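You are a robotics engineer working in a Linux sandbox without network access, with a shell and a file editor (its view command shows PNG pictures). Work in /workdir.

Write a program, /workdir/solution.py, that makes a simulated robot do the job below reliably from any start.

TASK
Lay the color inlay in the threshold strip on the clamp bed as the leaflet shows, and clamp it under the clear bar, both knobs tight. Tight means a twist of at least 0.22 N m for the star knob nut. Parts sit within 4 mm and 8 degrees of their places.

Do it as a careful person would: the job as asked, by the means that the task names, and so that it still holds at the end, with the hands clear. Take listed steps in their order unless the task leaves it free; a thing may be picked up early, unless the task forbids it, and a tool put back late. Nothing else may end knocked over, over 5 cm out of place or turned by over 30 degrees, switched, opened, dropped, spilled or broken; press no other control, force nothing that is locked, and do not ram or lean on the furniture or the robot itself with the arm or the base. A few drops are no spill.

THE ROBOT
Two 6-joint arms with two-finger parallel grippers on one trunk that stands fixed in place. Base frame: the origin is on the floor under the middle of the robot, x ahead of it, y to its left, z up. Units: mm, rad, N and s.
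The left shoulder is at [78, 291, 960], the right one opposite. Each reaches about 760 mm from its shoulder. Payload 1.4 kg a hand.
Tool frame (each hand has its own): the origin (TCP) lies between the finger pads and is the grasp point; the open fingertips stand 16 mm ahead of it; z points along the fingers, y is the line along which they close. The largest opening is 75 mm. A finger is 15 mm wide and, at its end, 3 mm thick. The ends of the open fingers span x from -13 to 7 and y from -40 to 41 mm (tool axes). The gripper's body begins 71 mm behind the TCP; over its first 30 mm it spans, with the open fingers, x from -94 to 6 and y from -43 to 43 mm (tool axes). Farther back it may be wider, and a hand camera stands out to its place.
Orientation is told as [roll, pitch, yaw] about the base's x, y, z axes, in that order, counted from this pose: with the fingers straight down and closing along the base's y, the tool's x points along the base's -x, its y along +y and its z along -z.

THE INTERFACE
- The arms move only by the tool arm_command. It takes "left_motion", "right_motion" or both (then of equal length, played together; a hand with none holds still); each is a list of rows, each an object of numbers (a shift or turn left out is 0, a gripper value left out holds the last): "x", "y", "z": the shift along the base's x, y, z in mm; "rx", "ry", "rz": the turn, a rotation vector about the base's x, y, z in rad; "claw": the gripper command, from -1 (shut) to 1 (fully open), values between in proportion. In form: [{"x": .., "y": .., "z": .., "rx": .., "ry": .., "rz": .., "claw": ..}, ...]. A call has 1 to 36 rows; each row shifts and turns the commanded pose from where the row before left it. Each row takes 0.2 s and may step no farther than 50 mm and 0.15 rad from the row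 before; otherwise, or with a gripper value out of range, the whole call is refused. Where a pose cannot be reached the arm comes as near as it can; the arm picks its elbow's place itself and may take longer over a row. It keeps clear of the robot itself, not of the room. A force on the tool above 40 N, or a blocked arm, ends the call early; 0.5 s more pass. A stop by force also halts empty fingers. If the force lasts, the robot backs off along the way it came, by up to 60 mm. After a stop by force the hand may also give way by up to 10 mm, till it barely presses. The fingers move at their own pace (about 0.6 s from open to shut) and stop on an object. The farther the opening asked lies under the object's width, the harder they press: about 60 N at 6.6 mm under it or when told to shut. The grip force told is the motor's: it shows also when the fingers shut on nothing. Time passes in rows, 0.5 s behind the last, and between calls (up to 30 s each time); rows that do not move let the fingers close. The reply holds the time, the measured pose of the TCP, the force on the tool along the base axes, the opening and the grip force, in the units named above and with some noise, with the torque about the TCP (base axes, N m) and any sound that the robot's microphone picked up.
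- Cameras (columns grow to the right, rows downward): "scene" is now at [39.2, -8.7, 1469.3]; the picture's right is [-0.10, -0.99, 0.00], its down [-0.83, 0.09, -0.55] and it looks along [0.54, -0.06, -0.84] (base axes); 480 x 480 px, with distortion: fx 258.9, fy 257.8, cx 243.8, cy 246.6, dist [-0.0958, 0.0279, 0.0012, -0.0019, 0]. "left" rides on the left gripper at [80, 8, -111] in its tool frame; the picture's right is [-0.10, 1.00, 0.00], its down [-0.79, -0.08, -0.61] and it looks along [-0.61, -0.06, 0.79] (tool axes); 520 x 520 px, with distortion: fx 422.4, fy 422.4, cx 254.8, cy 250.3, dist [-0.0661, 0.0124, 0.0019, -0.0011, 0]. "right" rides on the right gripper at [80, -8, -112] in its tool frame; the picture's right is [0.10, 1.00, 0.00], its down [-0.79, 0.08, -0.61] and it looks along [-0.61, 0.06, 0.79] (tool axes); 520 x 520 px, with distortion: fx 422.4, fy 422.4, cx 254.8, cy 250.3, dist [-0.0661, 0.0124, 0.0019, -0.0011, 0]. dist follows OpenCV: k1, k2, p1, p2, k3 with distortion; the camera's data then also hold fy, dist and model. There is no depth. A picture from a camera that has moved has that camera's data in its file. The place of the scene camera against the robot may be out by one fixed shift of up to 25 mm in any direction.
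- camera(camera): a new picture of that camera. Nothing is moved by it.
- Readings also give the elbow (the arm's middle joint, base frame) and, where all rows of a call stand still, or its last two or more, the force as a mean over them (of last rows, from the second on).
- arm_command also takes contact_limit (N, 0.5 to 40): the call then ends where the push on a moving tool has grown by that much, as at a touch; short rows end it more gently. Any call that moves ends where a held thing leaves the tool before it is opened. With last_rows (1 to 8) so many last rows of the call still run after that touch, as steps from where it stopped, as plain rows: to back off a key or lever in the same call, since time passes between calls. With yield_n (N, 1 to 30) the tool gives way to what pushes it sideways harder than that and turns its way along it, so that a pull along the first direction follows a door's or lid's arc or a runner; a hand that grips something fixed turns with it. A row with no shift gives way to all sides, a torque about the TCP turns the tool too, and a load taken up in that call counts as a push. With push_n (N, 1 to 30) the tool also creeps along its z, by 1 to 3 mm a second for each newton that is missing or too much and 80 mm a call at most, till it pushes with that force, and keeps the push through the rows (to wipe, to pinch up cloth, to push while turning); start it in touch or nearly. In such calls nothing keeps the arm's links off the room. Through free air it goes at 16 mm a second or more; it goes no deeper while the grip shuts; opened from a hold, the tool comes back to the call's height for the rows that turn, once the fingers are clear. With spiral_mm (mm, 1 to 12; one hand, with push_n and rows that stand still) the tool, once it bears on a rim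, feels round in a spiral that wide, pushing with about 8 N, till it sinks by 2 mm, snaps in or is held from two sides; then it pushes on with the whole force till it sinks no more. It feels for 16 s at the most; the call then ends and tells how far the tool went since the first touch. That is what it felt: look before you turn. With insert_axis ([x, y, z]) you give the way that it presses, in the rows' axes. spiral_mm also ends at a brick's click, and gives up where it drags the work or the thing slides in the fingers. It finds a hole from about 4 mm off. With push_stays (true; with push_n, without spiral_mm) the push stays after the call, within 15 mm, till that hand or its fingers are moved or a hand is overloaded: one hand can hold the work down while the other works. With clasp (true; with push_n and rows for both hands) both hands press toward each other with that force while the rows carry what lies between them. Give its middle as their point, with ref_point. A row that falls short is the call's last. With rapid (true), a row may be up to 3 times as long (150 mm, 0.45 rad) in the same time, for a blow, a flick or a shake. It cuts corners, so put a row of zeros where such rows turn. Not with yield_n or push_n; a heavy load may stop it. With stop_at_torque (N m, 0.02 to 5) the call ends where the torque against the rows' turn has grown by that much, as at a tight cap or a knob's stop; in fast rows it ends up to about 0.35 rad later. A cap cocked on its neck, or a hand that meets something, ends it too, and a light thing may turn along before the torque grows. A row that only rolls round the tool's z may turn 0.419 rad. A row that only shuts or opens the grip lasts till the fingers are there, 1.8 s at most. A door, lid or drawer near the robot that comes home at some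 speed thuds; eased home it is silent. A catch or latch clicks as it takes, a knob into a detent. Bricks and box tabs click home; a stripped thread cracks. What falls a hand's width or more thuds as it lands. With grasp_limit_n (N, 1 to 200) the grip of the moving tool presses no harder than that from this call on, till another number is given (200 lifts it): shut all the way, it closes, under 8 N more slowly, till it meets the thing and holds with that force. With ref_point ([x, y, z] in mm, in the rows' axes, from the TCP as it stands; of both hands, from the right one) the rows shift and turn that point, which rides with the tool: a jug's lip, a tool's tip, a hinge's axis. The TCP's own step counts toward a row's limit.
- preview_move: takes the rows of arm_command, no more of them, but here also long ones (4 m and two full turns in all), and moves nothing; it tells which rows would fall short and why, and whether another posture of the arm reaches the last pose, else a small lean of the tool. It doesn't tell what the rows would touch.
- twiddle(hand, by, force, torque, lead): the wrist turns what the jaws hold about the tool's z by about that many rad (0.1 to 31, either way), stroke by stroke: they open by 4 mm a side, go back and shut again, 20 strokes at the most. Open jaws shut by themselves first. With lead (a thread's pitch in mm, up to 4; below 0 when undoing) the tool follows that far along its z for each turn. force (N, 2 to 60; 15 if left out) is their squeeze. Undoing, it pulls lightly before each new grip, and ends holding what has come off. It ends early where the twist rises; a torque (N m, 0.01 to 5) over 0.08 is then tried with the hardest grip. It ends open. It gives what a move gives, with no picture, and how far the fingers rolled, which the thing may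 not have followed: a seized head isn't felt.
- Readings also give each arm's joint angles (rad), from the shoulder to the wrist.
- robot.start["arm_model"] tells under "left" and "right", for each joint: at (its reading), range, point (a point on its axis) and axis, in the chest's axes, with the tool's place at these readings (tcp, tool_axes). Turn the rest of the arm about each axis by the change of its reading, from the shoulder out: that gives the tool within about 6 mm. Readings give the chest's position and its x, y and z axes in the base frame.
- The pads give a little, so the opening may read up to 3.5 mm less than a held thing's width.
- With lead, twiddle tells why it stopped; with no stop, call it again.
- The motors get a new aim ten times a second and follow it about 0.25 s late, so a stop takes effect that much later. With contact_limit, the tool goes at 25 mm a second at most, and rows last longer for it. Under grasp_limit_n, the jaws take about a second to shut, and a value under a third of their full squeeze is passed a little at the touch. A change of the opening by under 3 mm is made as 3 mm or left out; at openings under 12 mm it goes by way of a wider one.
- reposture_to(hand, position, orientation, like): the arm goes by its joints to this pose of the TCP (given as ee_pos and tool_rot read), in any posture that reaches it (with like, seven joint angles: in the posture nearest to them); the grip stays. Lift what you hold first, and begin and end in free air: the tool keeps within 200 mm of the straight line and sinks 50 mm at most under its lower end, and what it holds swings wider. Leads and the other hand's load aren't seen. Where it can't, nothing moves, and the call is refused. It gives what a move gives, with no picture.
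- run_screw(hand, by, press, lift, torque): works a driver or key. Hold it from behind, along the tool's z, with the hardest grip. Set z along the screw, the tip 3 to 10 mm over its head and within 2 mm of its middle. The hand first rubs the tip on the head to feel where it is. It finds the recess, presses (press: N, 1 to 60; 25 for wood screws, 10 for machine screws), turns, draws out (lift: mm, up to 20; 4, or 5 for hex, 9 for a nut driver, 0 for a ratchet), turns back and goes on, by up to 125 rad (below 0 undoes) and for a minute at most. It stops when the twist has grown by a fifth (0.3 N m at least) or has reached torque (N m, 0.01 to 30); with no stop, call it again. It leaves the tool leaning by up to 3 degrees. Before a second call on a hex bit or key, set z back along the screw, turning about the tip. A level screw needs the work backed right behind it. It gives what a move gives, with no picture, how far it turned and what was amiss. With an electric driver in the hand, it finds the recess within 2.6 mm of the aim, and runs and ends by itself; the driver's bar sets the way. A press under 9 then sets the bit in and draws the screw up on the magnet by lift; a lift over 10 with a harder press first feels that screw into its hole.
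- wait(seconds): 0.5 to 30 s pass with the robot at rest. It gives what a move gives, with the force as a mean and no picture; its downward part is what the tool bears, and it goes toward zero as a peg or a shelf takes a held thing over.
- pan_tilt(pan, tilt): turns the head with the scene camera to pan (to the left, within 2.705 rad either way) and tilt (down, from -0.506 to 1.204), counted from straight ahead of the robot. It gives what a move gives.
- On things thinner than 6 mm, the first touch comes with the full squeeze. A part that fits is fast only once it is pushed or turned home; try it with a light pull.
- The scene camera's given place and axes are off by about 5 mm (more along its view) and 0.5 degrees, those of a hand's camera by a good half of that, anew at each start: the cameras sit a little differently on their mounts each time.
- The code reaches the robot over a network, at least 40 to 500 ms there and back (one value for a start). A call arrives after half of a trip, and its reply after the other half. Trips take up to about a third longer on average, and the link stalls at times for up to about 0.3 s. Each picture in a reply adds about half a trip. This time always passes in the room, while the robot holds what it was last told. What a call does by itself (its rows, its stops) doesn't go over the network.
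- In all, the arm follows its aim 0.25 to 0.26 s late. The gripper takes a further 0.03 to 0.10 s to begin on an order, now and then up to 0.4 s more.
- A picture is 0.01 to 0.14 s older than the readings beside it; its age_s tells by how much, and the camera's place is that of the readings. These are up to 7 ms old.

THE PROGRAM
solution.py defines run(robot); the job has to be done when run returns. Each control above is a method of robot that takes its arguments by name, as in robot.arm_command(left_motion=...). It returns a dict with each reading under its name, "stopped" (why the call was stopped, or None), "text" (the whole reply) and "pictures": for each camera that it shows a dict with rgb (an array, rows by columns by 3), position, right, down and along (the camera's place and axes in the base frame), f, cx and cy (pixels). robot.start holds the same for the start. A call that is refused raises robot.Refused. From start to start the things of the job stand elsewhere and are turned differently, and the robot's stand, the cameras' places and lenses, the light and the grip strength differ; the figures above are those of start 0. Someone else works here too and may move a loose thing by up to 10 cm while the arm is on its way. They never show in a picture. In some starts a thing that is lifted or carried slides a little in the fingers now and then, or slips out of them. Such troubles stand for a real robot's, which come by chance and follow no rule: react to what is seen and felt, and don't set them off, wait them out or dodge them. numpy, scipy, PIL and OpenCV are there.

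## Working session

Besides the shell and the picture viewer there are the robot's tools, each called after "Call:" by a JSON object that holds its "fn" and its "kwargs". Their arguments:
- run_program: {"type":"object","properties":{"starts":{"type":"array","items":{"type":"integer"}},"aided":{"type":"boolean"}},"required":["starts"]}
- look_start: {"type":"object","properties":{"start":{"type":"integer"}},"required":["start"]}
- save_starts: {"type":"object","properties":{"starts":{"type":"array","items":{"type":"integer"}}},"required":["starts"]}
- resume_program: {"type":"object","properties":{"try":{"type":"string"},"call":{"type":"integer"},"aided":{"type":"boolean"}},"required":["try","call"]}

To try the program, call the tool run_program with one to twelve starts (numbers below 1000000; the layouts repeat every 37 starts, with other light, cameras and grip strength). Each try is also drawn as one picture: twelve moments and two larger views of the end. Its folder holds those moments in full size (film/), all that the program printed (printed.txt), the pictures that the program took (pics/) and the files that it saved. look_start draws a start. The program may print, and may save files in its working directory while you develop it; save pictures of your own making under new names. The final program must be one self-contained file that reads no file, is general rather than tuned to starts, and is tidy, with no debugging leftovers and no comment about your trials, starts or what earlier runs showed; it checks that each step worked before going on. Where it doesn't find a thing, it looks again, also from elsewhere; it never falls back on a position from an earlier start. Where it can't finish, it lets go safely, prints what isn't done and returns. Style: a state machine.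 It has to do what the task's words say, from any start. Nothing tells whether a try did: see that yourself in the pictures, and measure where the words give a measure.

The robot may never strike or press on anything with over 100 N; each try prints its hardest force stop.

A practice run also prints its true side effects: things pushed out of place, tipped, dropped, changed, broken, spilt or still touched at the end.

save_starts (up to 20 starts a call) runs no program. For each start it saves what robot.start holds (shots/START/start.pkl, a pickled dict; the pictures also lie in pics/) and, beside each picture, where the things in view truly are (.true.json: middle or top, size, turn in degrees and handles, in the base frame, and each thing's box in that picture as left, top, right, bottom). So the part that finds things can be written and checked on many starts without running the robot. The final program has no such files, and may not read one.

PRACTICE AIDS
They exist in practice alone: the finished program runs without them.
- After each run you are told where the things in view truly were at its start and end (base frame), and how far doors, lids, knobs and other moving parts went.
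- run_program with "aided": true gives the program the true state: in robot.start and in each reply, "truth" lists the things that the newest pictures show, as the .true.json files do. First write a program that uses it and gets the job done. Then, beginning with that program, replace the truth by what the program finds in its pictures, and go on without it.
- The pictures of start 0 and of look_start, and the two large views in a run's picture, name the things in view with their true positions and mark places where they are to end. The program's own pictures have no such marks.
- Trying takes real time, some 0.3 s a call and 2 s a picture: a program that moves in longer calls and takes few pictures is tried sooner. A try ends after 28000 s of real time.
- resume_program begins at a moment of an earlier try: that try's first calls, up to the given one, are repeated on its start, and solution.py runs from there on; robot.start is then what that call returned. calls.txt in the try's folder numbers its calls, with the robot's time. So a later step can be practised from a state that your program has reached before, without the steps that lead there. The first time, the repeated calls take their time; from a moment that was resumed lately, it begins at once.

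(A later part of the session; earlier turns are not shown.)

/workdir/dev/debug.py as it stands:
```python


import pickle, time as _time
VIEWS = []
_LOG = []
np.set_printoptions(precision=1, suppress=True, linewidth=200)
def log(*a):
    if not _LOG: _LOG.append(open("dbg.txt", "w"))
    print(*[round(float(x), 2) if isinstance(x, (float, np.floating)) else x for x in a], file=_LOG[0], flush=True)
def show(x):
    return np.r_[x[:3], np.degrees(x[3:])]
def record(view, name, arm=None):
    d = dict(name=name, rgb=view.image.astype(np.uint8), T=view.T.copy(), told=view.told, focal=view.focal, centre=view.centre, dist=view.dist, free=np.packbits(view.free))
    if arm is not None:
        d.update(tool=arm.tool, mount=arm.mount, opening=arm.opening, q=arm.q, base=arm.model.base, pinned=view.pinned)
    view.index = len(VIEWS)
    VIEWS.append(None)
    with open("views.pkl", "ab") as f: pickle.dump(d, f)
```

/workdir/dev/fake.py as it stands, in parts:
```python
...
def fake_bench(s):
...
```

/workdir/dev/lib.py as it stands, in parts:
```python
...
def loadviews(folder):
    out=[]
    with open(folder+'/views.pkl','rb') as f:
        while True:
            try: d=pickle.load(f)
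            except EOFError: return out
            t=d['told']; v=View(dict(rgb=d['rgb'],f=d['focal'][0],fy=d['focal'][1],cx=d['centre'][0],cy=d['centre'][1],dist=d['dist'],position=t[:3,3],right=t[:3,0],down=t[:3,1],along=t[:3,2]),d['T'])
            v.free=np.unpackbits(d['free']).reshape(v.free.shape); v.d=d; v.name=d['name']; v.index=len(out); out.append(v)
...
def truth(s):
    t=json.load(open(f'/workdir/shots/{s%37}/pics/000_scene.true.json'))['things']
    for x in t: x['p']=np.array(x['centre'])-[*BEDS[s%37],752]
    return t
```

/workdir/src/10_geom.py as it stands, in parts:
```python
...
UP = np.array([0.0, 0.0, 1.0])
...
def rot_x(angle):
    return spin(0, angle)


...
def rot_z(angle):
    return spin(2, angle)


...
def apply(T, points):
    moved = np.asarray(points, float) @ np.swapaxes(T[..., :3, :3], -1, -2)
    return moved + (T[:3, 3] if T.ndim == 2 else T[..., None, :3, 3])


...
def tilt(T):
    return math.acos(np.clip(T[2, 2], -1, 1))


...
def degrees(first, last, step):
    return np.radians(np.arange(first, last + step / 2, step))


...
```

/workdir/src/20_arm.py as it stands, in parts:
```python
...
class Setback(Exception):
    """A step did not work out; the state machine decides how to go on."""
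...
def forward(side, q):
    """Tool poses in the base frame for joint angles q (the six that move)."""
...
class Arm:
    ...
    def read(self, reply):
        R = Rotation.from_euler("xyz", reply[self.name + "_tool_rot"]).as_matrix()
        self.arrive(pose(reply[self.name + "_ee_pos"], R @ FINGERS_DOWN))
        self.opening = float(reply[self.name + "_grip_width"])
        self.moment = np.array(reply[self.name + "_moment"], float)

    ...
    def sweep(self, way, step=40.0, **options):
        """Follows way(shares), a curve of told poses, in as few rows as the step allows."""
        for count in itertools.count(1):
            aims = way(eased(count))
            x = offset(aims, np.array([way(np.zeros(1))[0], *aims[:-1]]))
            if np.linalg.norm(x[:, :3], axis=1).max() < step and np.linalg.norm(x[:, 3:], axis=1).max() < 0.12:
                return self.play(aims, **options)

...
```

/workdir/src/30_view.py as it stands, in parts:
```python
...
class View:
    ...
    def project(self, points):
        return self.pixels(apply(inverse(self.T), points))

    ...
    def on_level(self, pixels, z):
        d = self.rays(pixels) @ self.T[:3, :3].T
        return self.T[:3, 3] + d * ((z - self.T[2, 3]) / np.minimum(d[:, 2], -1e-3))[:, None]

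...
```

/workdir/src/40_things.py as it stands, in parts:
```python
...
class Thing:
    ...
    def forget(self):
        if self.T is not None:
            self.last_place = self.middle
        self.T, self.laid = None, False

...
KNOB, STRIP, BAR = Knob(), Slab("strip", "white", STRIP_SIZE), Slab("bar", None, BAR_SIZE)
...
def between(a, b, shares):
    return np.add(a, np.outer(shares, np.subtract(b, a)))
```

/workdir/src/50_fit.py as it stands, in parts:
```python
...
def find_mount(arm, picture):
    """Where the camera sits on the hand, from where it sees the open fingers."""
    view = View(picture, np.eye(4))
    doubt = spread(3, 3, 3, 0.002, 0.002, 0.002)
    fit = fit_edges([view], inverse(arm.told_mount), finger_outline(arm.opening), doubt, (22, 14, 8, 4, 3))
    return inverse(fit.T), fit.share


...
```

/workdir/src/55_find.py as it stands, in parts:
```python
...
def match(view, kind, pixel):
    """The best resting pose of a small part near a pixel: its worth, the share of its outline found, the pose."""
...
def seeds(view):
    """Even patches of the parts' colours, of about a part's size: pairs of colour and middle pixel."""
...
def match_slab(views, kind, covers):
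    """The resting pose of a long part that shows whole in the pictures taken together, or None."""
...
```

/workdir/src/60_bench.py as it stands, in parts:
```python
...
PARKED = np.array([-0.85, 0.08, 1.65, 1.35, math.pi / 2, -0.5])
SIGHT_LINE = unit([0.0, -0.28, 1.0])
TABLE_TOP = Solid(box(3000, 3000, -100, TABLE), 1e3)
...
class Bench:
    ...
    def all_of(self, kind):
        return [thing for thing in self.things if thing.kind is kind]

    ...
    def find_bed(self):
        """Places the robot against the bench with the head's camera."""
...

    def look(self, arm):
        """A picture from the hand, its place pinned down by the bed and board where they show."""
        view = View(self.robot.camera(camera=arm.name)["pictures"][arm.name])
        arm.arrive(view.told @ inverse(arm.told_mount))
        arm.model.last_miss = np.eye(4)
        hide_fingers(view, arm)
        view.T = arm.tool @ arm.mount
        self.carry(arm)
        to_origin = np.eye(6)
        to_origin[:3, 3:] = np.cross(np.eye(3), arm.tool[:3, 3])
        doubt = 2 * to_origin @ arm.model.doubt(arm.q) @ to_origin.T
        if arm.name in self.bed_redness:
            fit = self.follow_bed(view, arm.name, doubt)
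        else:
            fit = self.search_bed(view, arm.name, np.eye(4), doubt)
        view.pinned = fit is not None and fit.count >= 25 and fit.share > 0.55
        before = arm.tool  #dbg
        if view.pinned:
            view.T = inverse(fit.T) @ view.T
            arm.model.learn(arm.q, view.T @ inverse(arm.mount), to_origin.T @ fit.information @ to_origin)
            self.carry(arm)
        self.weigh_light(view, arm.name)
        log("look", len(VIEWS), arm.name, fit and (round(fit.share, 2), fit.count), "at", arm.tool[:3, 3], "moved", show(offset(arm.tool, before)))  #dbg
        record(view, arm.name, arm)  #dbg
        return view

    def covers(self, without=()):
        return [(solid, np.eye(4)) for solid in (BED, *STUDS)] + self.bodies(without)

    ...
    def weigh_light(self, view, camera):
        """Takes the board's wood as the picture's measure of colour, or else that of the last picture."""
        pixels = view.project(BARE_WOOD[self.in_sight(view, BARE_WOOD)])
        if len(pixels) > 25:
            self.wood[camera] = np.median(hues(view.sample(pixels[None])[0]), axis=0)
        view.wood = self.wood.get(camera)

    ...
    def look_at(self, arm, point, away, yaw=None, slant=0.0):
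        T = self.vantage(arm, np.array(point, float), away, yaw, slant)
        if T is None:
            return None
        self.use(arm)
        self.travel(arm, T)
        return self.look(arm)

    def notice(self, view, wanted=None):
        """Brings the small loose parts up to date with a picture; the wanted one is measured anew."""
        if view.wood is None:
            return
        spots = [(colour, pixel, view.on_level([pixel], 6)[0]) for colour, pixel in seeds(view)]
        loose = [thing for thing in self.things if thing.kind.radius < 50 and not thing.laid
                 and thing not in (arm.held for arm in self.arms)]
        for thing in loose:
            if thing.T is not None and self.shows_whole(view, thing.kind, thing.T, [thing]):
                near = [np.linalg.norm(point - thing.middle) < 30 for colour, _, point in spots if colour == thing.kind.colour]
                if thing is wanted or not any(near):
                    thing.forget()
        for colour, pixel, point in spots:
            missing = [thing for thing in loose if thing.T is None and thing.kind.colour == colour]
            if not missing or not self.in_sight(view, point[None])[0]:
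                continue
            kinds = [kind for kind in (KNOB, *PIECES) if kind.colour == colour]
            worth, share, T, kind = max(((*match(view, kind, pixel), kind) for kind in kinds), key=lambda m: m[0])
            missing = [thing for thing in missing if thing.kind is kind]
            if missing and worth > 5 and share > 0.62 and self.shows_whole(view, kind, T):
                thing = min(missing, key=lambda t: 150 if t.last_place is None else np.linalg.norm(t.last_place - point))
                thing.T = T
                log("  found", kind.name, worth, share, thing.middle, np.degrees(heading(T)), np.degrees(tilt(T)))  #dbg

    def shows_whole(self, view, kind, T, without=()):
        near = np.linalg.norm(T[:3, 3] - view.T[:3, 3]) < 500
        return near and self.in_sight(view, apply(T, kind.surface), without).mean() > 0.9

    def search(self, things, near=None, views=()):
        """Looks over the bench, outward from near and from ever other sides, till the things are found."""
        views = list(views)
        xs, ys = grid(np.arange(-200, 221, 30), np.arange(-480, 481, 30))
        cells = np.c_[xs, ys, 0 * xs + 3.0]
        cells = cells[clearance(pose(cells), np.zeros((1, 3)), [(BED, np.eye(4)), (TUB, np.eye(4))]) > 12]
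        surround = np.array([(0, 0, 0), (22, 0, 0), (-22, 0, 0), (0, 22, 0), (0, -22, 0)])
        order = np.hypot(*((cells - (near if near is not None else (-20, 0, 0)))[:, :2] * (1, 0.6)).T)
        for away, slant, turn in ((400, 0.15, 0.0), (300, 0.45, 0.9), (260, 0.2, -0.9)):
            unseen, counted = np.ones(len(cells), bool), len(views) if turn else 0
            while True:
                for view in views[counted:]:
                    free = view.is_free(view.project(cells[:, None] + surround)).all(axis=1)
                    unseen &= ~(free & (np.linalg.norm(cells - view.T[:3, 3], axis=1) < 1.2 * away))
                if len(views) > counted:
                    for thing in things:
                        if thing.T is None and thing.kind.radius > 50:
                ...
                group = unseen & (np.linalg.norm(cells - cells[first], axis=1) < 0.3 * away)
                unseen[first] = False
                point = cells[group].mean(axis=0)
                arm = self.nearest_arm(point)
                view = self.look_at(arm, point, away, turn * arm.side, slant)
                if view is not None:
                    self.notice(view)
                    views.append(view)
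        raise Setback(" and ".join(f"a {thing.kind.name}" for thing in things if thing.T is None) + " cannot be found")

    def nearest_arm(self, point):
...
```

```bash
cd /workdir; cat src/70_plan.py src/80_work.py
```

```text
# ----------------------------------------------------------------- planning grips

LEANS = degrees(-48, 48, 6)
FINGER_PROFILE = np.array([(x, 0, z) for z in np.arange(FINGER_LENGTH, -20, -1.0)
                           for x in np.arange(6, np.interp(z, (-36, 12.4, 17), (-51, -7.5, -6.5)) - 0.1, -0.5)])
STAGE = [np.array((x, y, 0.0)) for x in (-122, -145, -98) for y in range(-180, 181, 45)]

Grips = collections.namedtuple("Grips", "T opening cost flush")
Plan = collections.namedtuple("Plan", "cost arm T opening flush")


def finger_end(lean):
    """The middle of what a leaning finger covers with its last 7 mm, at the height of its lowest point."""
    points = FINGER_PROFILE @ attitude(0, lean).T
    lowest = points[:, 2].min()
    covered = points[points[:, 2] < lowest + 7, 0]
    return (covered.min() + covered.max()) / 2, 0, lowest


FINGER_ENDS = np.array([finger_end(lean) for lean in LEANS])


def posture_cost(arm, poses):
    """Least for postures that keep the elbow bent and the wrist off its stops; infinite out of reach."""
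    q, reachable = arm.model.joints(poses)
    near_stop = np.maximum(0.25 - np.minimum(q - JOINT_LOW, JOINT_HIGH - q), 0).sum(axis=-1)
    cost = 3 * np.maximum(1.05 - q[..., 2], 0) + 2 * np.maximum(q[..., 2] - 2.4, 0) + 3 * near_stop
    return np.where(reachable, cost + 2 * (1 + poses[..., 2, 2]), np.inf)


def grips(thing):
    """Hand poses that close on the thing where it lies, flush with its sides or somewhat askew."""
    kind, found = thing.kind, []
    cloud = apply(thing.T, kind.rim)
    for jaw in kind.jaws:
        x, y, z = thing.T[:3, :3] @ jaw.axis
        flip, lean, skew, slant, shift, depth = grid((1, -1), range(len(LEANS)), np.radians(jaw.skews),
                                                     np.radians((0, 10, -10, 20, -20)), jaw.shifts, (-1, 1.5, 3.5))
        roll = flip * np.arcsin(np.clip(z, -1, 1)) + slant
        bite = jaw.half_height + depth - 17 * abs(np.sin(slant))
        keep = (abs(roll) < 0.85) & (bite > 3) & ((skew == 0) & (slant == 0) | (shift == 0) | (kind.radius > 50))
        flip, lean, skew, slant, shift, depth, roll, bite = (a[keep] for a in (flip, lean, skew, slant, shift, depth, roll, bite))
        level = pose(apply(thing.T, jaw.centre + np.outer(shift, (1, 0, 0))), rot_z(np.arctan2(-flip * x, flip * y) + skew) @ rot_x(roll))
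        T = level @ pose(-FINGER_ENDS[lean] - np.outer(depth, UP), attitude(0, LEANS[lean]))
        local = apply(inverse(level), cloud[::2])
        width = 2 * np.where(abs(local[..., 0]) < 18, abs(local[..., 1]), 0).max(axis=1)
        cost = 3 * abs(skew) + 4 * abs(slant) + 0.25 * abs(np.minimum(bite, 9.5) - 7.75) + abs(shift) / 50 + (not jaw.fit_to_lay)
        found.append((T, np.minimum(width + 12, FULL_OPENING), cost, (abs(skew) < 0.15) & (slant == 0) & jaw.fit_to_lay))
    return Grips(*(np.concatenate(column) for column in zip(*found)))


def hand_room(arm, poses, openings, obstacles):
    """The least distance of the hand from the obstacles, for each pose and its opening."""
    room, openings = np.zeros(len(poses)), np.broadcast_to(np.ceil(np.divide(openings, 3)) * 3, len(poses))
    for opening in np.unique(openings):
        room[openings == opening] = clearance(poses[openings == opening], hand_points(arm, opening), obstacles)
    return room


def room_cost(room, least=0.8):
    return np.where(room > least, 0.5 * np.maximum(2.5 - room, 0), np.inf)


def cheapest(cost, count):
    order = np.argsort(cost)[:count]
    return order[np.isfinite(cost[order])]


class Planner:
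    """Chooses hands and grips that bring a thing to its goal, by way of the board's front if need be."""

    def __init__(self, bench, thing, goal):
        self.bench, self.thing, self.kind, self.goal = bench, thing, thing.kind, goal
        self.goals = goal @ pose(R=rot_z(np.arange(0, math.tau - 0.1, self.kind.period)))
        self.failed, self.onward = [], None

    def laying(self, arm, in_hand):
        """For each pose of the thing in the hand: the cost of laying it down at the goal, and which goal that is."""
        poses = self.goals[:, None] @ inverse(in_hand)
        cost = posture_cost(arm, poses)
        width = 2 * abs(apply(in_hand[0], self.kind.rim)[:, 1]).max() if self.kind is KNOB else 2 * self.kind.corners[:, 1].max()
        neighbours = [thing for thing in self.bench.things if thing.laid and thing.kind in PIECES and self.kind in PIECES]
        can = np.isfinite(cost)
        if can.any():
            obstacles = self.bench.obstacles([self.thing, *neighbours])
            cost[can] += room_cost(hand_room(arm, poses[can], min(width, 40 if self.kind is KNOB else 99) + 6, obstacles))
        if neighbours and can.any():
            bodies = [(thing.kind.solids[0], thing.T) for thing in neighbours]
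            cost[can] += 0.8 * np.clip(0.5 - clearance(poses[can], finger_points(PIECE_WIDTH - 4), bodies), 0, 2.5)
            cost[can] += room_cost(hand_room(arm, poses[can], PIECE_WIDTH + 6, bodies))
        return cost.min(axis=0), self.goals[cost.argmin(axis=0)]

    def stage_places(self):
        """Free places at the board's front, and the cost of going on from each at each heading."""
        yaws = degrees(0, 345, 15)
        poses = pose(np.array(STAGE)[:, None], rot_z(yaws))
        room = clearance(poses, self.kind.surface + 2 * UP, self.bench.bodies([self.thing]) + [(BED, np.eye(4))])
        cost = np.where(room > 14, np.maximum(45 - room, 0) / 15, np.inf)
        cost[off_board(apply(poses, self.kind.corners)).max(axis=-1) > -3] = np.inf
        if self.onward is None:
            upright = Thing(self.kind)
            upright.T = np.eye(4)
            options, self.onward = grips(upright), np.full(cost.shape, 8.0)
            use = options.flush & (options.T[:, 2, 2] < -0.8) & (options.cost < 1.2)
            for arm in self.bench.arms:
                laying = self.laying(arm, inverse(options.T[use]))[0] + options.cost[use]
                for k in cheapest(laying, 24):
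                    self.onward = np.minimum(self.onward, laying[k] + posture_cost(arm, poses @ options.T[use][k]))
        return cost + self.onward

    def staging(self, arm, in_hand):
        """For each pose of the thing in the hand: the cost of putting it down at the front, and the hand's pose for that."""
        places = self.stage_places()
        attitudes = attitude(*grid(degrees(-180, 165, 15), degrees(-42, 42, 14), degrees(-45, 45, 15)))
        best_cost, best_pose = np.full(len(in_hand), np.inf), np.zeros_like(in_hand)
        R = attitudes[:, None] @ in_hand[:, :3, :3]
        tip = np.arccos(np.clip(R[..., 2, 2], -1, 1))
        righting = rot_exp(unit(np.cross(R[..., 2], UP)) * np.where(tip < 0.2, tip, 0)[..., None])
        R, hand = righting @ R, righting @ attitudes[:, None]
        tip = np.where(tip < 0.2, 0, tip)
        turn = np.rint(np.degrees(np.arctan2(R[..., 1, 0] - R[..., 0, 1], R[..., 0, 0] + R[..., 1, 1])) / 15).astype(int) % 24
        under = (R[..., 2, :] @ self.kind.corners.T).min(axis=-1)
        grip = (R @ (inverse(in_hand)[:, :3, 3:] - self.kind.middle[:, None] * (1, ))) [..., 0]
        fall = np.maximum(1.5 - (grip[..., 2] + R[..., 2, :] @ self.kind.middle - under + (hand[..., 2, :] @ finger_points(40).T).min(axis=-1)), 0)
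        grip[..., 2] += R[..., 2, :] @ self.kind.middle - under + fall
        own = 4 * tip + 6 * logistic(10 * (tip - 0.85)) + 0.3 * fall
        for place in cheapest(places.min(axis=1), 6):
            reach = posture_cost(arm, pose(STAGE[place] + 15 * UP, attitudes))
            cost = own + reach[:, None] + places[place][turn]
            for _ in range(3):
                k, n = cost.argmin(axis=0), np.arange(len(in_hand))
                poses = pose(STAGE[place] + grip[k, n], hand[k, n])
                total = cost[k, n] - np.where(np.isfinite(cost[k, n]), reach[k], 0) + posture_cost(arm, poses)
                total += room_cost(hand_room(arm, poses, 45, self.bench.obstacles([self.thing])), 0.2)
                better = total < best_cost
                best_cost[better], best_pose[better] = total[better], poses[better]
                cost[k, n] = np.inf
        return best_cost, best_pose

    def pick(self, hovering=None):
        """The best grip on the thing where it lies, or None; a hand that hovers over it is preferred."""
        options, plans, candidates = grips(self.thing), [], []
        obstacles = self.bench.obstacles([self.thing])
        for arm in self.bench.arms:
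            cost = options.cost + posture_cost(arm, options.T)
            if hovering:
                cost += np.minimum(np.linalg.norm(offset(options.T, arm.tool)[:, 3:], axis=1), 1) if arm is hovering else 1
            for failed in self.failed:
                cost += 2.0 * (np.linalg.norm(offset(options.T, failed) * (0.03, 0.03, 0.03, 1, 1, 1), axis=1) < 0.4)
            some = cheapest(cost, 700)
            if len(some):
                cost[some] += room_cost(hand_room(arm, options.T[some], options.opening[some], obstacles))
                some = some[cheapest(cost[some], 700)]
                candidates.append((arm, some, cost))
                direct = some[options.flush[some]][:250]
                if len(direct):
                    total = cost[direct] + self.laying(arm, inverse(options.T[direct]) @ self.thing.T)[0]
                    plans.append((total.min(), arm, direct[total.argmin()], True))
        if min([plan[0] for plan in plans], default=np.inf) > 4:
            for arm, some, cost in candidates:
                some = some[:: 1 + len(some) // 90]
                if len(some):
                    total = 2.5 + cost[some] + self.staging(arm, inverse(options.T[some]) @ self.thing.T)[0]
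                    plans.append((total.min(), arm, some[total.argmin()], False))
        cost, arm, k, direct = min(plans, key=lambda plan: plan[0], default=(np.inf, None, None, False))
        return Plan(cost, arm, options.T[k], options.opening[k], direct) if np.isfinite(cost) else None


# ----------------------------------------------------------------- handling

STRIP_PLACE = shifted(ACROSS, BED_TOP * UP)
LOW_STEP = 5.0


def raised(T, height):
    """A hand's pose backed off square to its closing axis."""
    return shifted(T, height * unit(UP - T[:3, 1] * T[2, 1]))


def in_axes(R, doubt):
    return np.kron(np.eye(2), R) @ doubt @ np.kron(np.eye(2), R.T)


class Worker:
    """The single acts of the job: taking a thing, putting it down, laying it in its place."""

    def __init__(self, bench):
        self.bench = bench
        self.strip = bench.all_of(STRIP)[0]

    def remeasure(self, thing, view):
        """Fits a resting thing anew in a picture; it is forgotten if it is not there."""
        if thing.kind.radius < 50:
            return self.bench.notice(view, thing)
        self.bench.notice(view)
        T = refit_slab([view], thing.kind, thing.T, self.bench.covers([thing]), 14, 0.6)
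        thing.forget()
        thing.T = T

    def take(self, planner):
        """Looks closely at the thing, grips and lifts it. Returns the arm that holds it."""
        bench, thing, looked = self.bench, planner.thing, None
        for _ in range(4):
            plan = planner.pick(looked)
            if plan is None:
                raise Setback(f"no grip on the {thing.kind.name} is in reach")
            arm = plan.arm
            log("plan", thing.kind.name, arm.name, plan.cost, plan.flush, describe(plan.T), plan.T[:3, 3], plan.opening)  #dbg
            if looked is arm and np.all(np.less(distance(raised(plan.T, 45), arm.tool), (30, 0.35))):
                break
            bench.use(arm)
            bench.travel(arm, raised(plan.T, 45), FULL_OPENING)
            self.remeasure(thing, bench.look(arm))
            if thing.T is None:
                raise Setback(f"the {thing.kind.name} is not where it was")
            looked = arm
        planner.failed.append(plan.T)
        arm.slide(raised(plan.T, 18), opening=plan.opening)
        arm.settle(raised(plan.T, 18), 1.2)
        arm.descend(plan.T)
        log("  at grip", show(offset(arm.tool, plan.T)))  #dbg
        arm.set_opening(0, thing.kind.force)
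        log("  closed", arm.opening, show(offset(arm.tool, plan.T)))  #dbg
        if not plan.opening - 28 < arm.opening < plan.opening - 3 or arm.opening < 6:
            self.release(arm, plan.opening)
            raise Setback(f"the grip on the {thing.kind.name} missed")
        arm.held, arm.in_hand = thing, inverse(arm.tool) @ thing.T
        arm.slide(shifted(arm.goal, 35 * UP))
        self.fit_held(arm, [bench.look(arm)], fresh=True)
        planner.failed.pop()
        return arm

    def fit_held(self, arm, views, fresh=False):
        """Measures how the held thing sits in the hand."""
        thing, starts = arm.held, [arm.in_hand]
        kind = thing.kind
        if fresh:
            jaw = max(kind.jaws, key=lambda jaw: abs(arm.in_hand[1, :3] @ jaw.axis))
            axis = arm.in_hand[:3, :3] @ jaw.axis
            grip = apply(inverse(arm.in_hand), 12 * UP) if kind.radius > 50 else jaw.centre
            grip = grip * (1, 0, 1) if kind.radius > 50 else grip
            R = rot_exp(np.cross(axis, (0, np.sign(axis[1]), 0))) @ arm.in_hand[:3, :3]
            starts.append(pose(apply(arm.in_hand, grip) * (1, 0, 1) - R @ grip, R))
        turn = 2.5 / kind.radius if kind.radius < 50 else 0.02
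        doubt, fits = in_axes(arm.tool[:3, :3], spread(2.5, 1.5, 2, turn / 3, turn / 2, turn / 2)), []
        for start in starts:
            T = arm.tool @ start
            fits.append(fit_edges(views, T, thing_outline(kind, T, self.bench.covers([thing])), doubt, narrowing(10)))
        fit = max(fits, key=lambda fit: fit.count)
        log("  held", fit.share, fit.count, "moved", show(offset(inverse(arm.tool) @ fit.T, arm.in_hand)), "opening", arm.opening)  #dbg
        if arm.opening < 6 or fit.share < 0.45:
            raise Setback(f"the {kind.name} does not sit in the hand as it should")
        thing.T, arm.in_hand = fit.T, inverse(arm.tool) @ fit.T

    def release(self, arm, opening=None):
        """Opens the fingers a little and draws the hand up."""
        self.bench.carry(arm)
        arm.set_opening(arm.opening + 11 if opening is None else opening)
        arm.held = None
        arm.slide(raised(arm.goal, 45))

    def put_aside(self, arm, planner):
        """Puts the held thing down at the board's front, as upright as the hand can turn it."""
        bench, thing = self.bench, arm.held
        cost, poses = planner.staging(arm, arm.in_hand[None])
        if not np.isfinite(cost[0]):
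            raise Setback(f"there is no place to put the {thing.kind.name} down")
        log("stage", cost[0], describe(poses[0]), poses[0][:3, 3], np.degrees(tilt(poses[0] @ arm.in_hand)))  #dbg
        bench.travel(arm, shifted(poses[0], 25 * UP))
        bench.look(arm)
        arm.settle(shifted(poses[0], 15 * UP), 2.0)
        arm.descend(poses[0], press=2.0)
        log("  down", show(offset(arm.tool, poses[0])))  #dbg
        self.release(arm)
        arm.play([], opening=FULL_OPENING, rest=3)
        self.remeasure(thing, bench.look(arm))

    def hand_at(self, arm, T, height=0.0):
        return shifted(T, height * UP) @ inverse(arm.in_hand)

    def observe(self, arm, point):
        """A picture of a point on the held thing from the other hand's camera."""
        bench, other = self.bench, self.bench.other(arm)
        cloud = np.vstack([apply(arm.tool, bench.moving_points(arm)[:len(hand_points(arm, 0))]), apply(arm.model.base, shoulder(arm.side))[None]])
        busy = [(Solid(cloud, 1e3, fillet=45.0), np.eye(4))]
        T = bench.vantage(other, point, 230, None, 0.6, busy)
        if T is None:
            return []
        bench.travel(other, T, FULL_OPENING)
        return [bench.look(other)]

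    def lay_slab(self, arm, goal, clear):
        """Brings the strip or the bar over its pins or studs, checks it with both cameras and lowers it."""
        bench, thing = self.bench, arm.held
        bench.travel(arm, self.hand_at(arm, goal, clear + 25))
        arm.settle(self.hand_at(arm, goal, clear + 7), 1.5)
        end = apply(goal, (0, 0, clear)) + (0, arm.side * (thing.kind.size[0] / 2 - 25), 0)
        for attempt in range(4):
            views = self.observe(arm, end) if attempt == 0 else [bench.look(bench.other(arm))]
            self.fit_held(arm, [bench.look(arm)] + views)
            error = offset(thing.T, goal)
            log("  over", show(error))  #dbg
            arm.settle(self.hand_at(arm, goal, clear + 3), 0.5)
            if np.linalg.norm(error[:2]) + 150 * abs(error[5]) < 1.5:
                break
        arm.descend(self.hand_at(arm, goal), press=5.0)
        bench.carry(arm)
        log("  down", show(offset(thing.T, goal)))  #dbg
        bench.look(bench.other(arm))  #dbg
        self.release(arm)
        thing.T = goal

    def fit_inlay(self, view):
        """Fits the strip and the pieces in it as one body, so that they agree with this picture."""
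        bench, strip = self.bench, self.strip
        parts = [strip] + [thing for thing in bench.things if thing.laid and thing.kind in PIECES]
        outlines = [(inverse(strip.T) @ part.T, thing_outline(part.kind, part.T, bench.covers([part]))) for part in parts]

        def outline(view, eye, reach):
            for M, own in outlines:
                for points, tangents, out, likeness in own(view, apply(inverse(M), eye), reach):
                    yield apply(M, points), tangents @ M[:3, :3].T, out @ M[:3, :3].T, likeness

        fit = fit_edges([view], strip.T, outline, spread(1.5, 2, 0.7, 0.003, 0.003, 0.008), narrowing(8))
        log("  inlay", fit.share, fit.count, show(offset(fit.T, strip.T)))  #dbg
        if fit.share > 0.5:
            for part, (M, _) in zip(parts, outlines):
                part.T = fit.T @ M
        return fit

    def lay_piece(self, arm, goal, last):
        """Lowers a piece into the groove a little inward of its seat and slides it out against its neighbour."""
        bench, thing = self.bench, arm.held
        seat = inverse(self.strip.T) @ goal
        inward = -np.sign(seat[0, 3]) * self.strip.T[:3, 0]
        gap = 0.0 if last else 2.5

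        def hand(height, along=gap):
            return self.hand_at(arm, shifted(self.strip.T @ seat, along * inward), height)

        bench.travel(arm, hand(40))
        arm.settle(hand(17), 1.2)
        for height in (15.5, 5.5):
            view = bench.look(arm)
            self.fit_inlay(view)
            self.fit_held(arm, [view])
            log("  over", show(offset(arm.tool, hand(0))))  #dbg
            arm.settle(hand(height), 0.4)
            if height > 10 and not last:
                arm.settle(hand(6), 0.8)
        log("  before", show(offset(arm.tool, hand(0))))  #dbg
        arm.descend(hand(0), press=4.0)
        log("  down", show(offset(arm.tool, hand(0))))  #dbg
        view = bench.look(arm); self.fit_inlay(view); self.fit_held(arm, [view])  #dbg
        log("  seen", show(offset(arm.tool, hand(0))))  #dbg
        if not last:
            arm.play(blend(arm.aim, shifted(arm.aim, -(gap + 4) * inward), np.arange(1, 6) / 5), rest=2)
            log("  slid", show(offset(arm.tool, hand(0, 0))))  #dbg
        self.release(arm)

    def check_piece(self, arm, thing, goal):
        """How far a piece that was let go lies from its seat."""
        seat = inverse(self.strip.T) @ goal
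        arm.play([], opening=FULL_OPENING, rest=3)
        view = self.bench.look(arm)
        self.fit_inlay(view)
        T = self.strip.T @ seat
        fit = fit_edges([view], thing.T, thing_outline(thing.kind, thing.T, self.bench.covers([thing])), spread(2, 3, 2, 0.08, 0.08, 0.08), narrowing(12))
        thing.T = fit.T
        log("  lies", fit.share, fit.count, show(offset(fit.T, T)))  #dbg
```

```bash
cd /workdir; tail -n +150 runs/012_start17/dbg.txt | head; ls runs/012_start17; tail -5 runs/012_start17/printed.txt; cat dev/lib.py dev/sheet.py dev/fake.py dev/build.sh; head -5 runs/012_start17/calls.txt
```

```text
calls.txt
dbg.txt
film
film.png
pics
printed.txt
solution.py
views.pkl
    return apply(self.T, self.kind.middle)
  File "solution.py", line 74, in apply
    moved = np.asarray(points, float) @ np.swapaxes(T[..., :3, :3], -1, -2)
                                                    ~^^^^^^^^^^^^^
TypeError: 'NoneType' object is not subscriptable
import glob,pickle,json,sys,time
for _f in sorted(glob.glob('/workdir/src/*.py')): exec(compile(open(_f).read(),_f,'exec'))
np.set_printoptions(precision=1,suppress=True,linewidth=170)
VIEWS=[]; QUIET=[False]
def log(*a):
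    if not QUIET[0]: print(*[round(float(x), 2) if isinstance(x, (float, np.floating)) else x for x in a])
def show(x): return np.r_[x[:3], np.degrees(x[3:])]
def record(*a): pass
def loadpic(path):
    p=json.load(open(path+'.json')); p['rgb']=cv2.imread(path+'.png')[:,:,::-1].copy(); return p
def loadviews(folder):
    out=[]
    with open(folder+'/views.pkl','rb') as f:
        while True:
            try: d=pickle.load(f)
            except EOFError: return out
            t=d['told']; v=View(dict(rgb=d['rgb'],f=d['focal'][0],fy=d['focal'][1],cx=d['centre'][0],cy=d['centre'][1],dist=d['dist'],position=t[:3,3],right=t[:3,0],down=t[:3,1],along=t[:3,2]),d['T'])
            v.free=np.unpackbits(d['free']).reshape(v.free.shape); v.d=d; v.name=d['name']; v.index=len(out); out.append(v)
def canvas(view,s=1): return cv2.resize(view.image[:,:,::-1].clip(0,255).astype(np.uint8),None,fx=s,fy=s,interpolation=cv2.INTER_CUBIC)
def dots(im,px,s=1,col=(0,255,0),r=0):
    for u,v in px:
        if abs(u)<2000 and abs(v)<2000: cv2.circle(im,(int(round((u+.5)*s-.5)),int(round((v+.5)*s-.5))),r,col,-1)
def draw(im,v,solid,T,s=1,col=(0,255,0),creases=False):
    dots(im,v.project(apply(T,edge_points(solid,apply(inverse(T),v.T[:3,3]),creases)[0])),s,col)
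def tile(ims,n,path='/tmp/m.png'):
    ims=list(ims)
    while len(ims)%n: ims.append(np.zeros_like(ims[0]))
    cv2.imwrite(path,np.vstack([np.hstack(ims[i:i+n]) for i in range(0,len(ims),n)]))
BEDS={0:(567,-70),1:(517,-20),2:(517,30),3:(517,-20),4:(417,-70),5:(517,80),6:(567,30),7:(567,-20),8:(467,-20),9:(567,-20),10:(567,-20),11:(517,80),12:(567,-70),13:(467,-120),14:(467,-20),15:(517,30),16:(567,-70),17:(517,30),18:(467,80),19:(517,-70)}
def truth(s):
    t=json.load(open(f'/workdir/shots/{s%37}/pics/000_scene.true.json'))['things']
    for x in t: x['p']=np.array(x['centre'])-[*BEDS[s%37],752]
    return t
exec(open('/workdir/dev/lib.py').read())
V=loadviews(sys.argv[1]); idx=eval(sys.argv[2]) if len(sys.argv)>2 else range(len(V)); ims=[]
for i in idx:
    v=V[i]; im=canvas(v)
    if v.name!='scene':
        if len(sys.argv)<4:
            for s in [BED,BOARD,*STUDS]: draw(im,v,s,np.eye(4))
        im=im[:380][::-1,::-1].copy()
    else: im=cv2.copyMakeBorder(im[50:430],0,0,20,20,0)
    cv2.putText(im,f'{i} {v.name}',(5,370),0,.6,(255,0,0),2); ims.append(im)
tile(ims,3)
exec(open('/workdir/dev/lib.py').read())
QUIET[0]=True
_v=loadviews('/workdir/runs/009_start0'); MOUNTS={x.name:x.d['mount'] for x in _v[1:]}
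KN={'star':KNOB,'grooved':STRIP,'clear':BAR,**{p.colour:p for p in PIECES}}
def fake_bench(s):
    class R: start=pickle.load(open(f'/workdir/shots/{s}/start.pkl','rb'))
    b=Bench(R)
    for a in b.arms: a.mount=MOUNTS[a.name]; a.model=Calibration(a.side,inverse(pose([*BEDS[s],752])))
    for t in truth(s):
        n=t['name'].split()[0]
        if n not in KN: continue
        k=KN[n]; th=[x for x in b.all_of(k) if x.T is None][0]
        yaw=np.radians(t['yaw']+(180 if n in('brown','green','black') else 0))
        if t['tilt']<60: T,_=lyings(k,t['p']*[1,1,0],[0],[yaw],degrees(3,46,1))
        else: T,_=lyings(k,t['p']*[1,1,0],range(1,len(k.rests)),yaw+degrees(-30,30,3),[])
        sc=np.array([abs(np.degrees(tilt(x))-t['tilt'])+abs(apply(x,k.middle)[2]-t['p'][2]) for x in T])
        th.T=T[sc.argmin()]
    return b
def desc(T):
    y=T[:3,1]; yaw=np.arctan2(-y[0],y[1]); roll=np.arcsin(y[2]); z=(rot_z(yaw)@rot_x(roll)).T@T[:3,2]
    return 'y%d l%d r%d'%tuple(np.rint(np.degrees([yaw,np.arctan2(-z[0],-z[2]),roll])))
#!/bin/bash
# usage: build.sh final | build.sh [extra files]
cd /workdir
if [ "$1" = final ]; then cat src/*.py | grep -v '#dbg$' > solution.py; else cat src/*.py dev/debug.py "$@" > solution.py; fi
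python3 -c "compile(open('solution.py').read(),'s','exec')" && wc -l solution.py
1 2.9 s arm_command
2 4.9 s arm_command
3 5.1 s camera
4 9.8 s arm_command
5 10.0 s camera
```

```bash
cd /workdir; cat > dev/replay.py <<'E'
exec(open('/workdir/dev/fake.py').read())
run=sys.argv[1]; s=int(run.split('start')[1].strip('/'))
V=loadviews(run); b=fake_bench(s%37); true={id(t):t.T for t in b.things}
for t in b.things:
    if t.kind.radius<50: t.T=None
QUIET[0]=False
for v in V[1:]:
    b.weigh_light(v,v.name)
    was=[t.T is not None for t in b.things]; t0=time.time()
    b.notice(v)
    for w,t in zip(was,b.things):
        if w and t.T is None: print('view',v.index,'forgot',t.kind.name,t.last_place)
    if time.time()-t0>1: print('view',v.index,'time',round(time.time()-t0,1))
E
python3 dev/replay.py runs/012_start17; python3 -c "
exec(open('dev/lib.py').read())
for t in truth(17): print(t['name'],t['p'],t['yaw'],t['tilt'])"
```

```text
  found pink piece 20.24 0.91 [-114.3  227.     6.2] 105.39 0.0
  found green piece 18.29 0.93 [-32.5 254.1   6.3] -147.61 0.01
view 4 time 1.3
  found pink piece 18.93 0.97 [-172.3  262.7    6.2] 51.54 0.01
  found black piece 18.36 0.92 [-160.3  359.3    6.2] 49.6 0.01
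  found knob 14.23 0.91 [-46.5 343.7  11.5] 17.46 0.01
  found blue piece 15.73 0.96 [ 26.9 347.6   6.2] 120.1 0.0
view 6 time 1.9
  found green piece 17.68 0.9 [  -1.5 -240.2    6.2] -58.73 0.0
view 11 time 1.6
  found blue piece 17.56 0.89 [ 122.1 -254.1    6.2] 125.42 0.0
  found black piece 16.22 0.88 [-121.3 -251.     6.2] -104.49 0.0
  found brown piece 15.05 0.89 [  61.1 -286.7    6.2] -12.09 0.0
view 13 time 1.1
  found brown piece 14.62 0.91 [-198.1 -330.8   -0.9] -45.23 22.21
view 16 forgot pink piece [-114.3  227.     6.2]
view 16 time 1.4
  found pink piece 17.63 0.95 [-113.9  231.8    6.2] 104.88 0.0
view 35 time 2.0
view 36 time 1.2
view 47 time 1.1
view 61 time 1.3
view 72 time 1.2
  found knob 8.46 0.77 [ -31.  -464.4   -0.4] -172.15 179.82
view 76 forgot black piece [-121.3 -251.     6.2]
grooved threshold strip [-115.    0.    6.] -90.0 0
blue inlay piece [ 122. -254.    6.] -55.0 0
brown inlay piece [  61. -286.    6.] 167.0 0
brown inlay piece [-197. -331.   -2.] 133.0 23
green inlay piece [   0. -243.    6.] 121.0 0
green inlay piece [-31. 257.   6.] 31.0 0
pink inlay piece [-170.  262.    6.] -130.0 0
pink inlay piece [-113.  230.    6.] -75.0 0
black inlay piece [-158.  358.    6.] -132.0 0
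black inlay piece [-121. -250.    6.] 75.0 0
clear pressure bar [100.   0.   6.] -90.0 0
star knob nut [-44. 343.  11.] -41.0 0
star knob nut [ -31. -463.   -1.] -52.0 180
inlay clamp bed [ 0.  0. 30.] -90.0 0
inlay parts board [-20.   0.  -6.] -90.0 0
```

```bash
cd /workdir; python3 dev/sheet.py runs/012_start17 "[16,76,77,79,80,83]" plain
```

```text
(no output)
```

View /tmp/m.png

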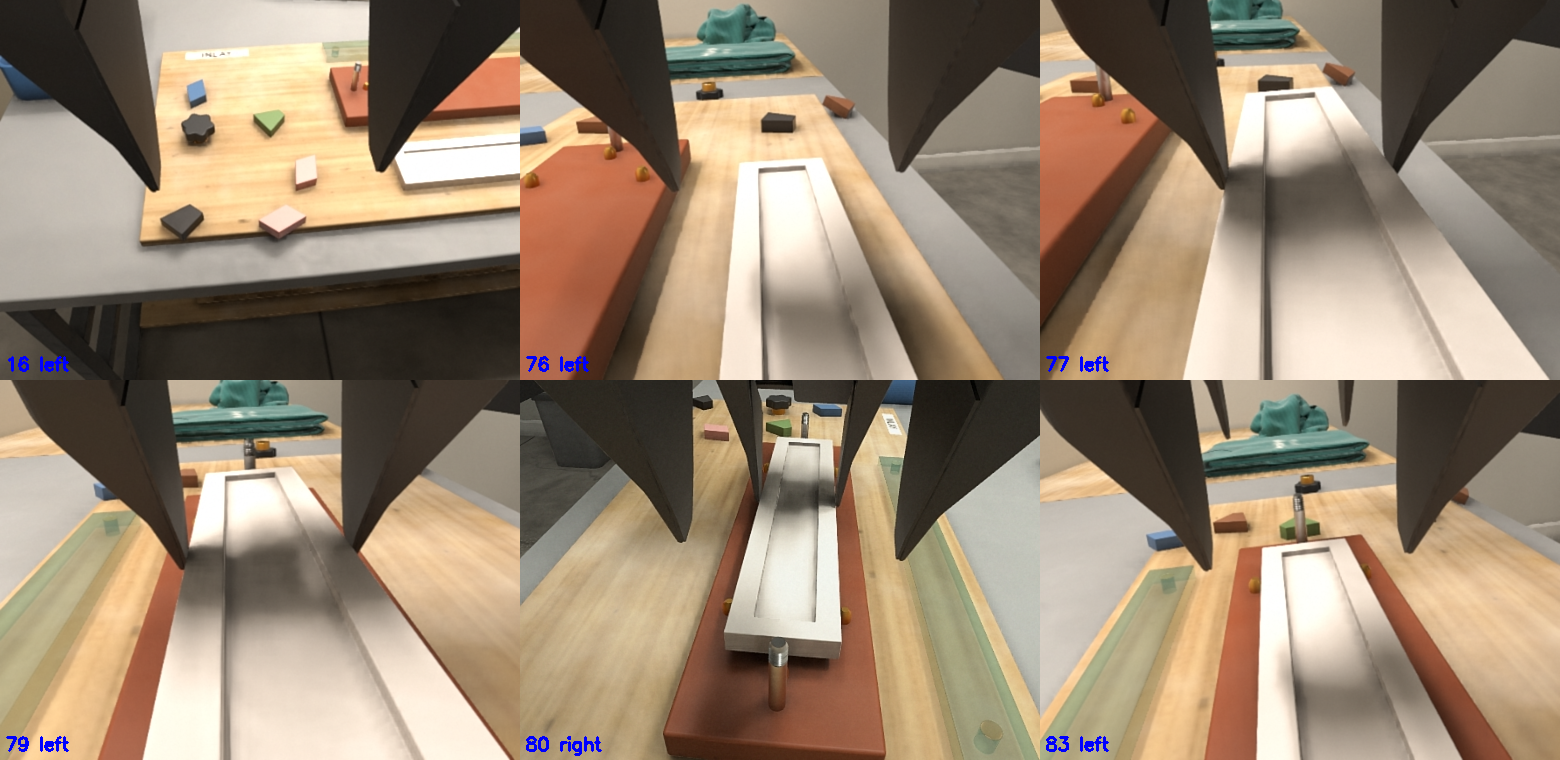

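```bash
cd /workdir; python3 - <<'E'
import re
p='src/60_bench.py'; s=open(p).read()
old=s[s.index("        for thing in loose:\n            if thing.T is not None and self.shows_whole"):s.index("        for colour, pixel, point in spots:\n            missing")]
new='''        for thing in loose:
            if thing.T is None:
                continue
            colour, sight = thing.kind.colour, view.T[:3, 3] - thing.middle
            seeded = any(np.linalg.norm(point - thing.middle) < 30 for other, _, point in spots if other == colour)
            plain = sight[2] > 0.6 * np.linalg.norm(sight) and self.shows_whole(view, thing.kind, thing.T, [thing])
            if thing is wanted or plain and not seeded:
                spots.append((colour, view.project(thing.middle + 5 * UP), thing.middle))
                thing.forget()
'''
s=s.replace(old,new)
s=s.replace('''    def look(self, arm):
        """A picture''','''    def survey(self):
        """Teaches each arm where it truly is, and finds the loose things."""
        for arm in self.arms:
            mount, share = find_mount(arm, self.robot.start["pictures"][arm.name])
            if share > 0.4:
                arm.mount = mount
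            start = arm.q
            arm.sweep(lambda shares: forward(arm.side, between(start, PARKED, shares)))
        self.find_bed()
        views = []
        for arm in self.arms:
            for (x, y, z), away, yaw, slant in FIRST_LOOKS:
                view = self.look_at(arm, (x, y * arm.side, z), away, yaw * arm.side, slant)
                if view is not None:
                    self.notice(view)
                    views.append(view)
        for kind in (STRIP, BAR):
            self.all_of(kind)[0].T = match_slab([view for view in views if view.wood is not None], kind, self.covers())
        self.search(self.things, None, views, rounds=1)

    def look(self, arm):
        """A picture''')
s=s.replace('''SIGHT_LINE =''','''FIRST_LOOKS = [((0, -20, 10), 430, 0, 0.3), ((0, -100, 10), 260, -1.2, 0.2), ((0, -100, 10), 250, 1.6, 0.5),
               ((-130, -40, 0), 380, 0, 0), ((130, -70, 0), 380, 0, 0.3), ((-110, -330, 0), 380, 0, 0),
               ((60, -330, 0), 380, 0, 0.1)]
SIGHT_LINE =''')
s=s.replace("def search(self, things, near=None, views=()):","def search(self, things, near=None, views=(), rounds=3):")
s=s.replace("(260, 0.2, -0.9)):","(260, 0.2, -0.9))[:rounds]:")
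s=s.replace('''        raise Setback(" and ".join(f"a {thing.kind.name}" for thing in things if thing.T is None) + " cannot be found")
''','')
open(p,'w').write(s)
E
cat >> dev/debug.py <<'E'
def describe(T):
    y=T[:3,1]; yaw=np.arctan2(-y[0],y[1]); roll=np.arcsin(y[2]); z=(rot_z(yaw)@rot_x(roll)).T@T[:3,2]
    return 'y%d l%d r%d'%tuple(np.rint(np.degrees([yaw,np.arctan2(-z[0],-z[2]),roll])))
E
python3 dev/replay.py runs/012_start17 | grep -v found; python3 dev/sheet.py runs/012_start17 "[21,22,37,45,71,75]" plain
```

```text
view 4 time 1.7
view 6 time 2.1
view 11 time 1.7
view 13 time 1.1
view 16 time 1.6
view 35 time 1.9
view 36 time 1.2
view 45 time 1.1
view 47 time 1.2
view 61 time 1.2
view 72 time 1.1
```

View /tmp/m.png

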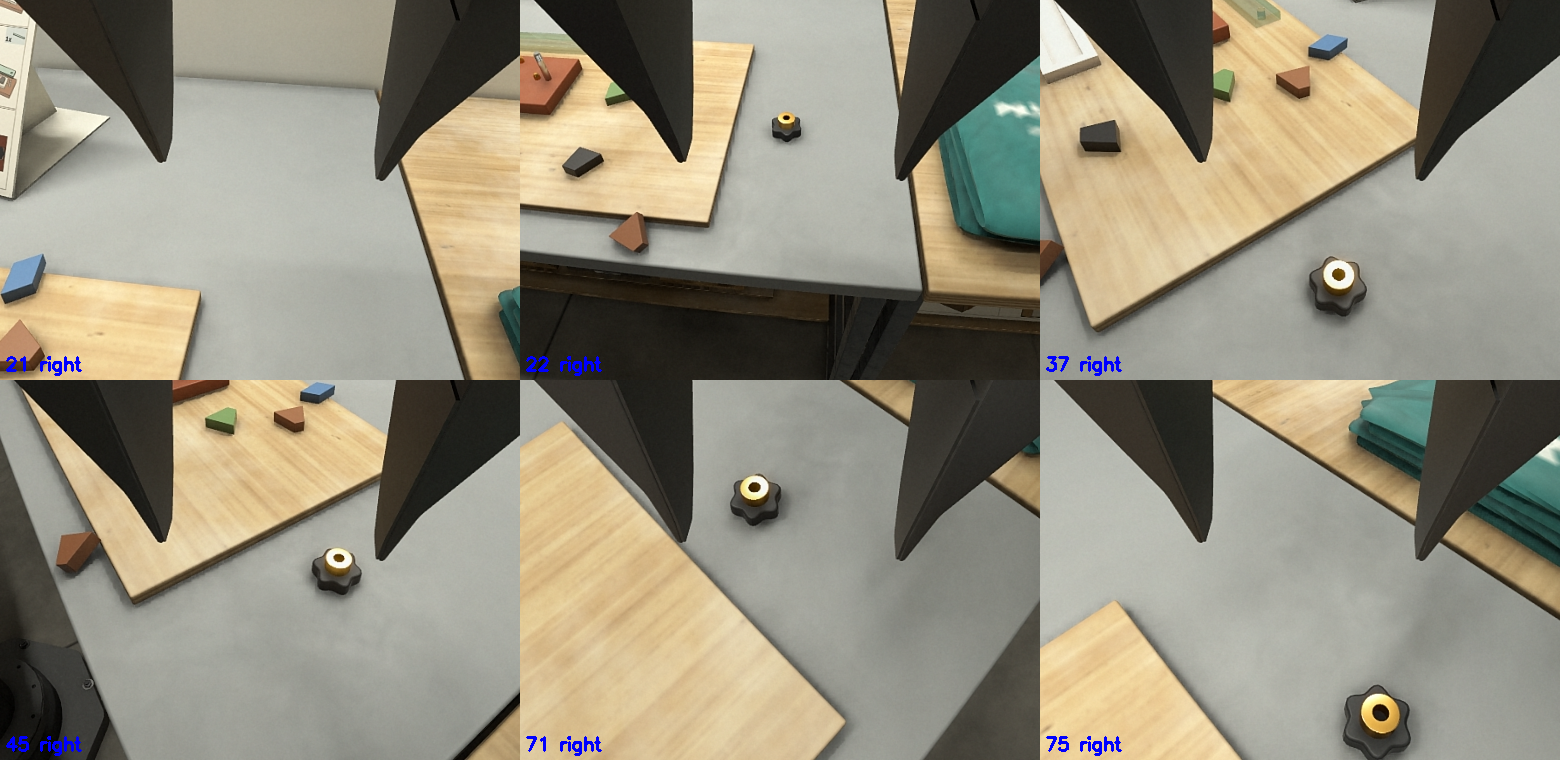

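```bash
cd /workdir; cat > /tmp/a.py <<'E'
exec(open('/workdir/dev/fake.py').read())
V=loadviews('runs/012_start17'); b=fake_bench(17)
P=np.array([-31,-464,0.])
for v in V[1:]:
    b.weigh_light(v,v.name)
    if v.index not in (22,37,45,71,72,75): continue
    sp=[(c,px,v.on_level([px],6)[0]) for c,px in seeds(v)]
    print(v.index,[(c,(p-P).round()) for c,px,p in sp if np.linalg.norm(p-P)<50])
    for px in [v.project(P)]+[px for c,px,p in sp if np.linalg.norm(p-P)<50]:
        w,s,T=match(v,KNOB,px); print('   ',round(w,1),round(s,2),apply(T,KNOB.middle),np.degrees(tilt(T)).round())
E
python3 /tmp/a.py
```

```text
22 []
    8.8 0.8 [ -27.9 -463.2   -0.5] 180.0
37 [('black', array([-19., -20.,   6.]))]
    2.7 0.59 [ -31.1 -463.1   -0.4] 180.0
    -0.7 0.48 [ -48.8 -479.3    2.6] 62.0
45 []
    5.5 0.69 [ -29.9 -462.6   -0.4] 180.0
71 [('black', array([-23.,  -7.,   6.]))]
    6.6 0.74 [ -30.5 -465.2   -0.4] 180.0
    -2.1 0.43 [ -51.8 -460.2    2.6] 62.0
72 [('black', array([-26.,  -5.,   6.]))]
    6.9 0.74 [ -30.7 -465.6   -0.4] 180.0
    -2.6 0.41 [ -56.6 -457.9    2.6] 62.0
75 [('black', array([-1.,  9.,  6.]))]
    8.8 0.78 [ -31.  -464.5   -0.4] 180.0
    8.5 0.77 [ -31.  -464.4   -0.4] 180.0
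```

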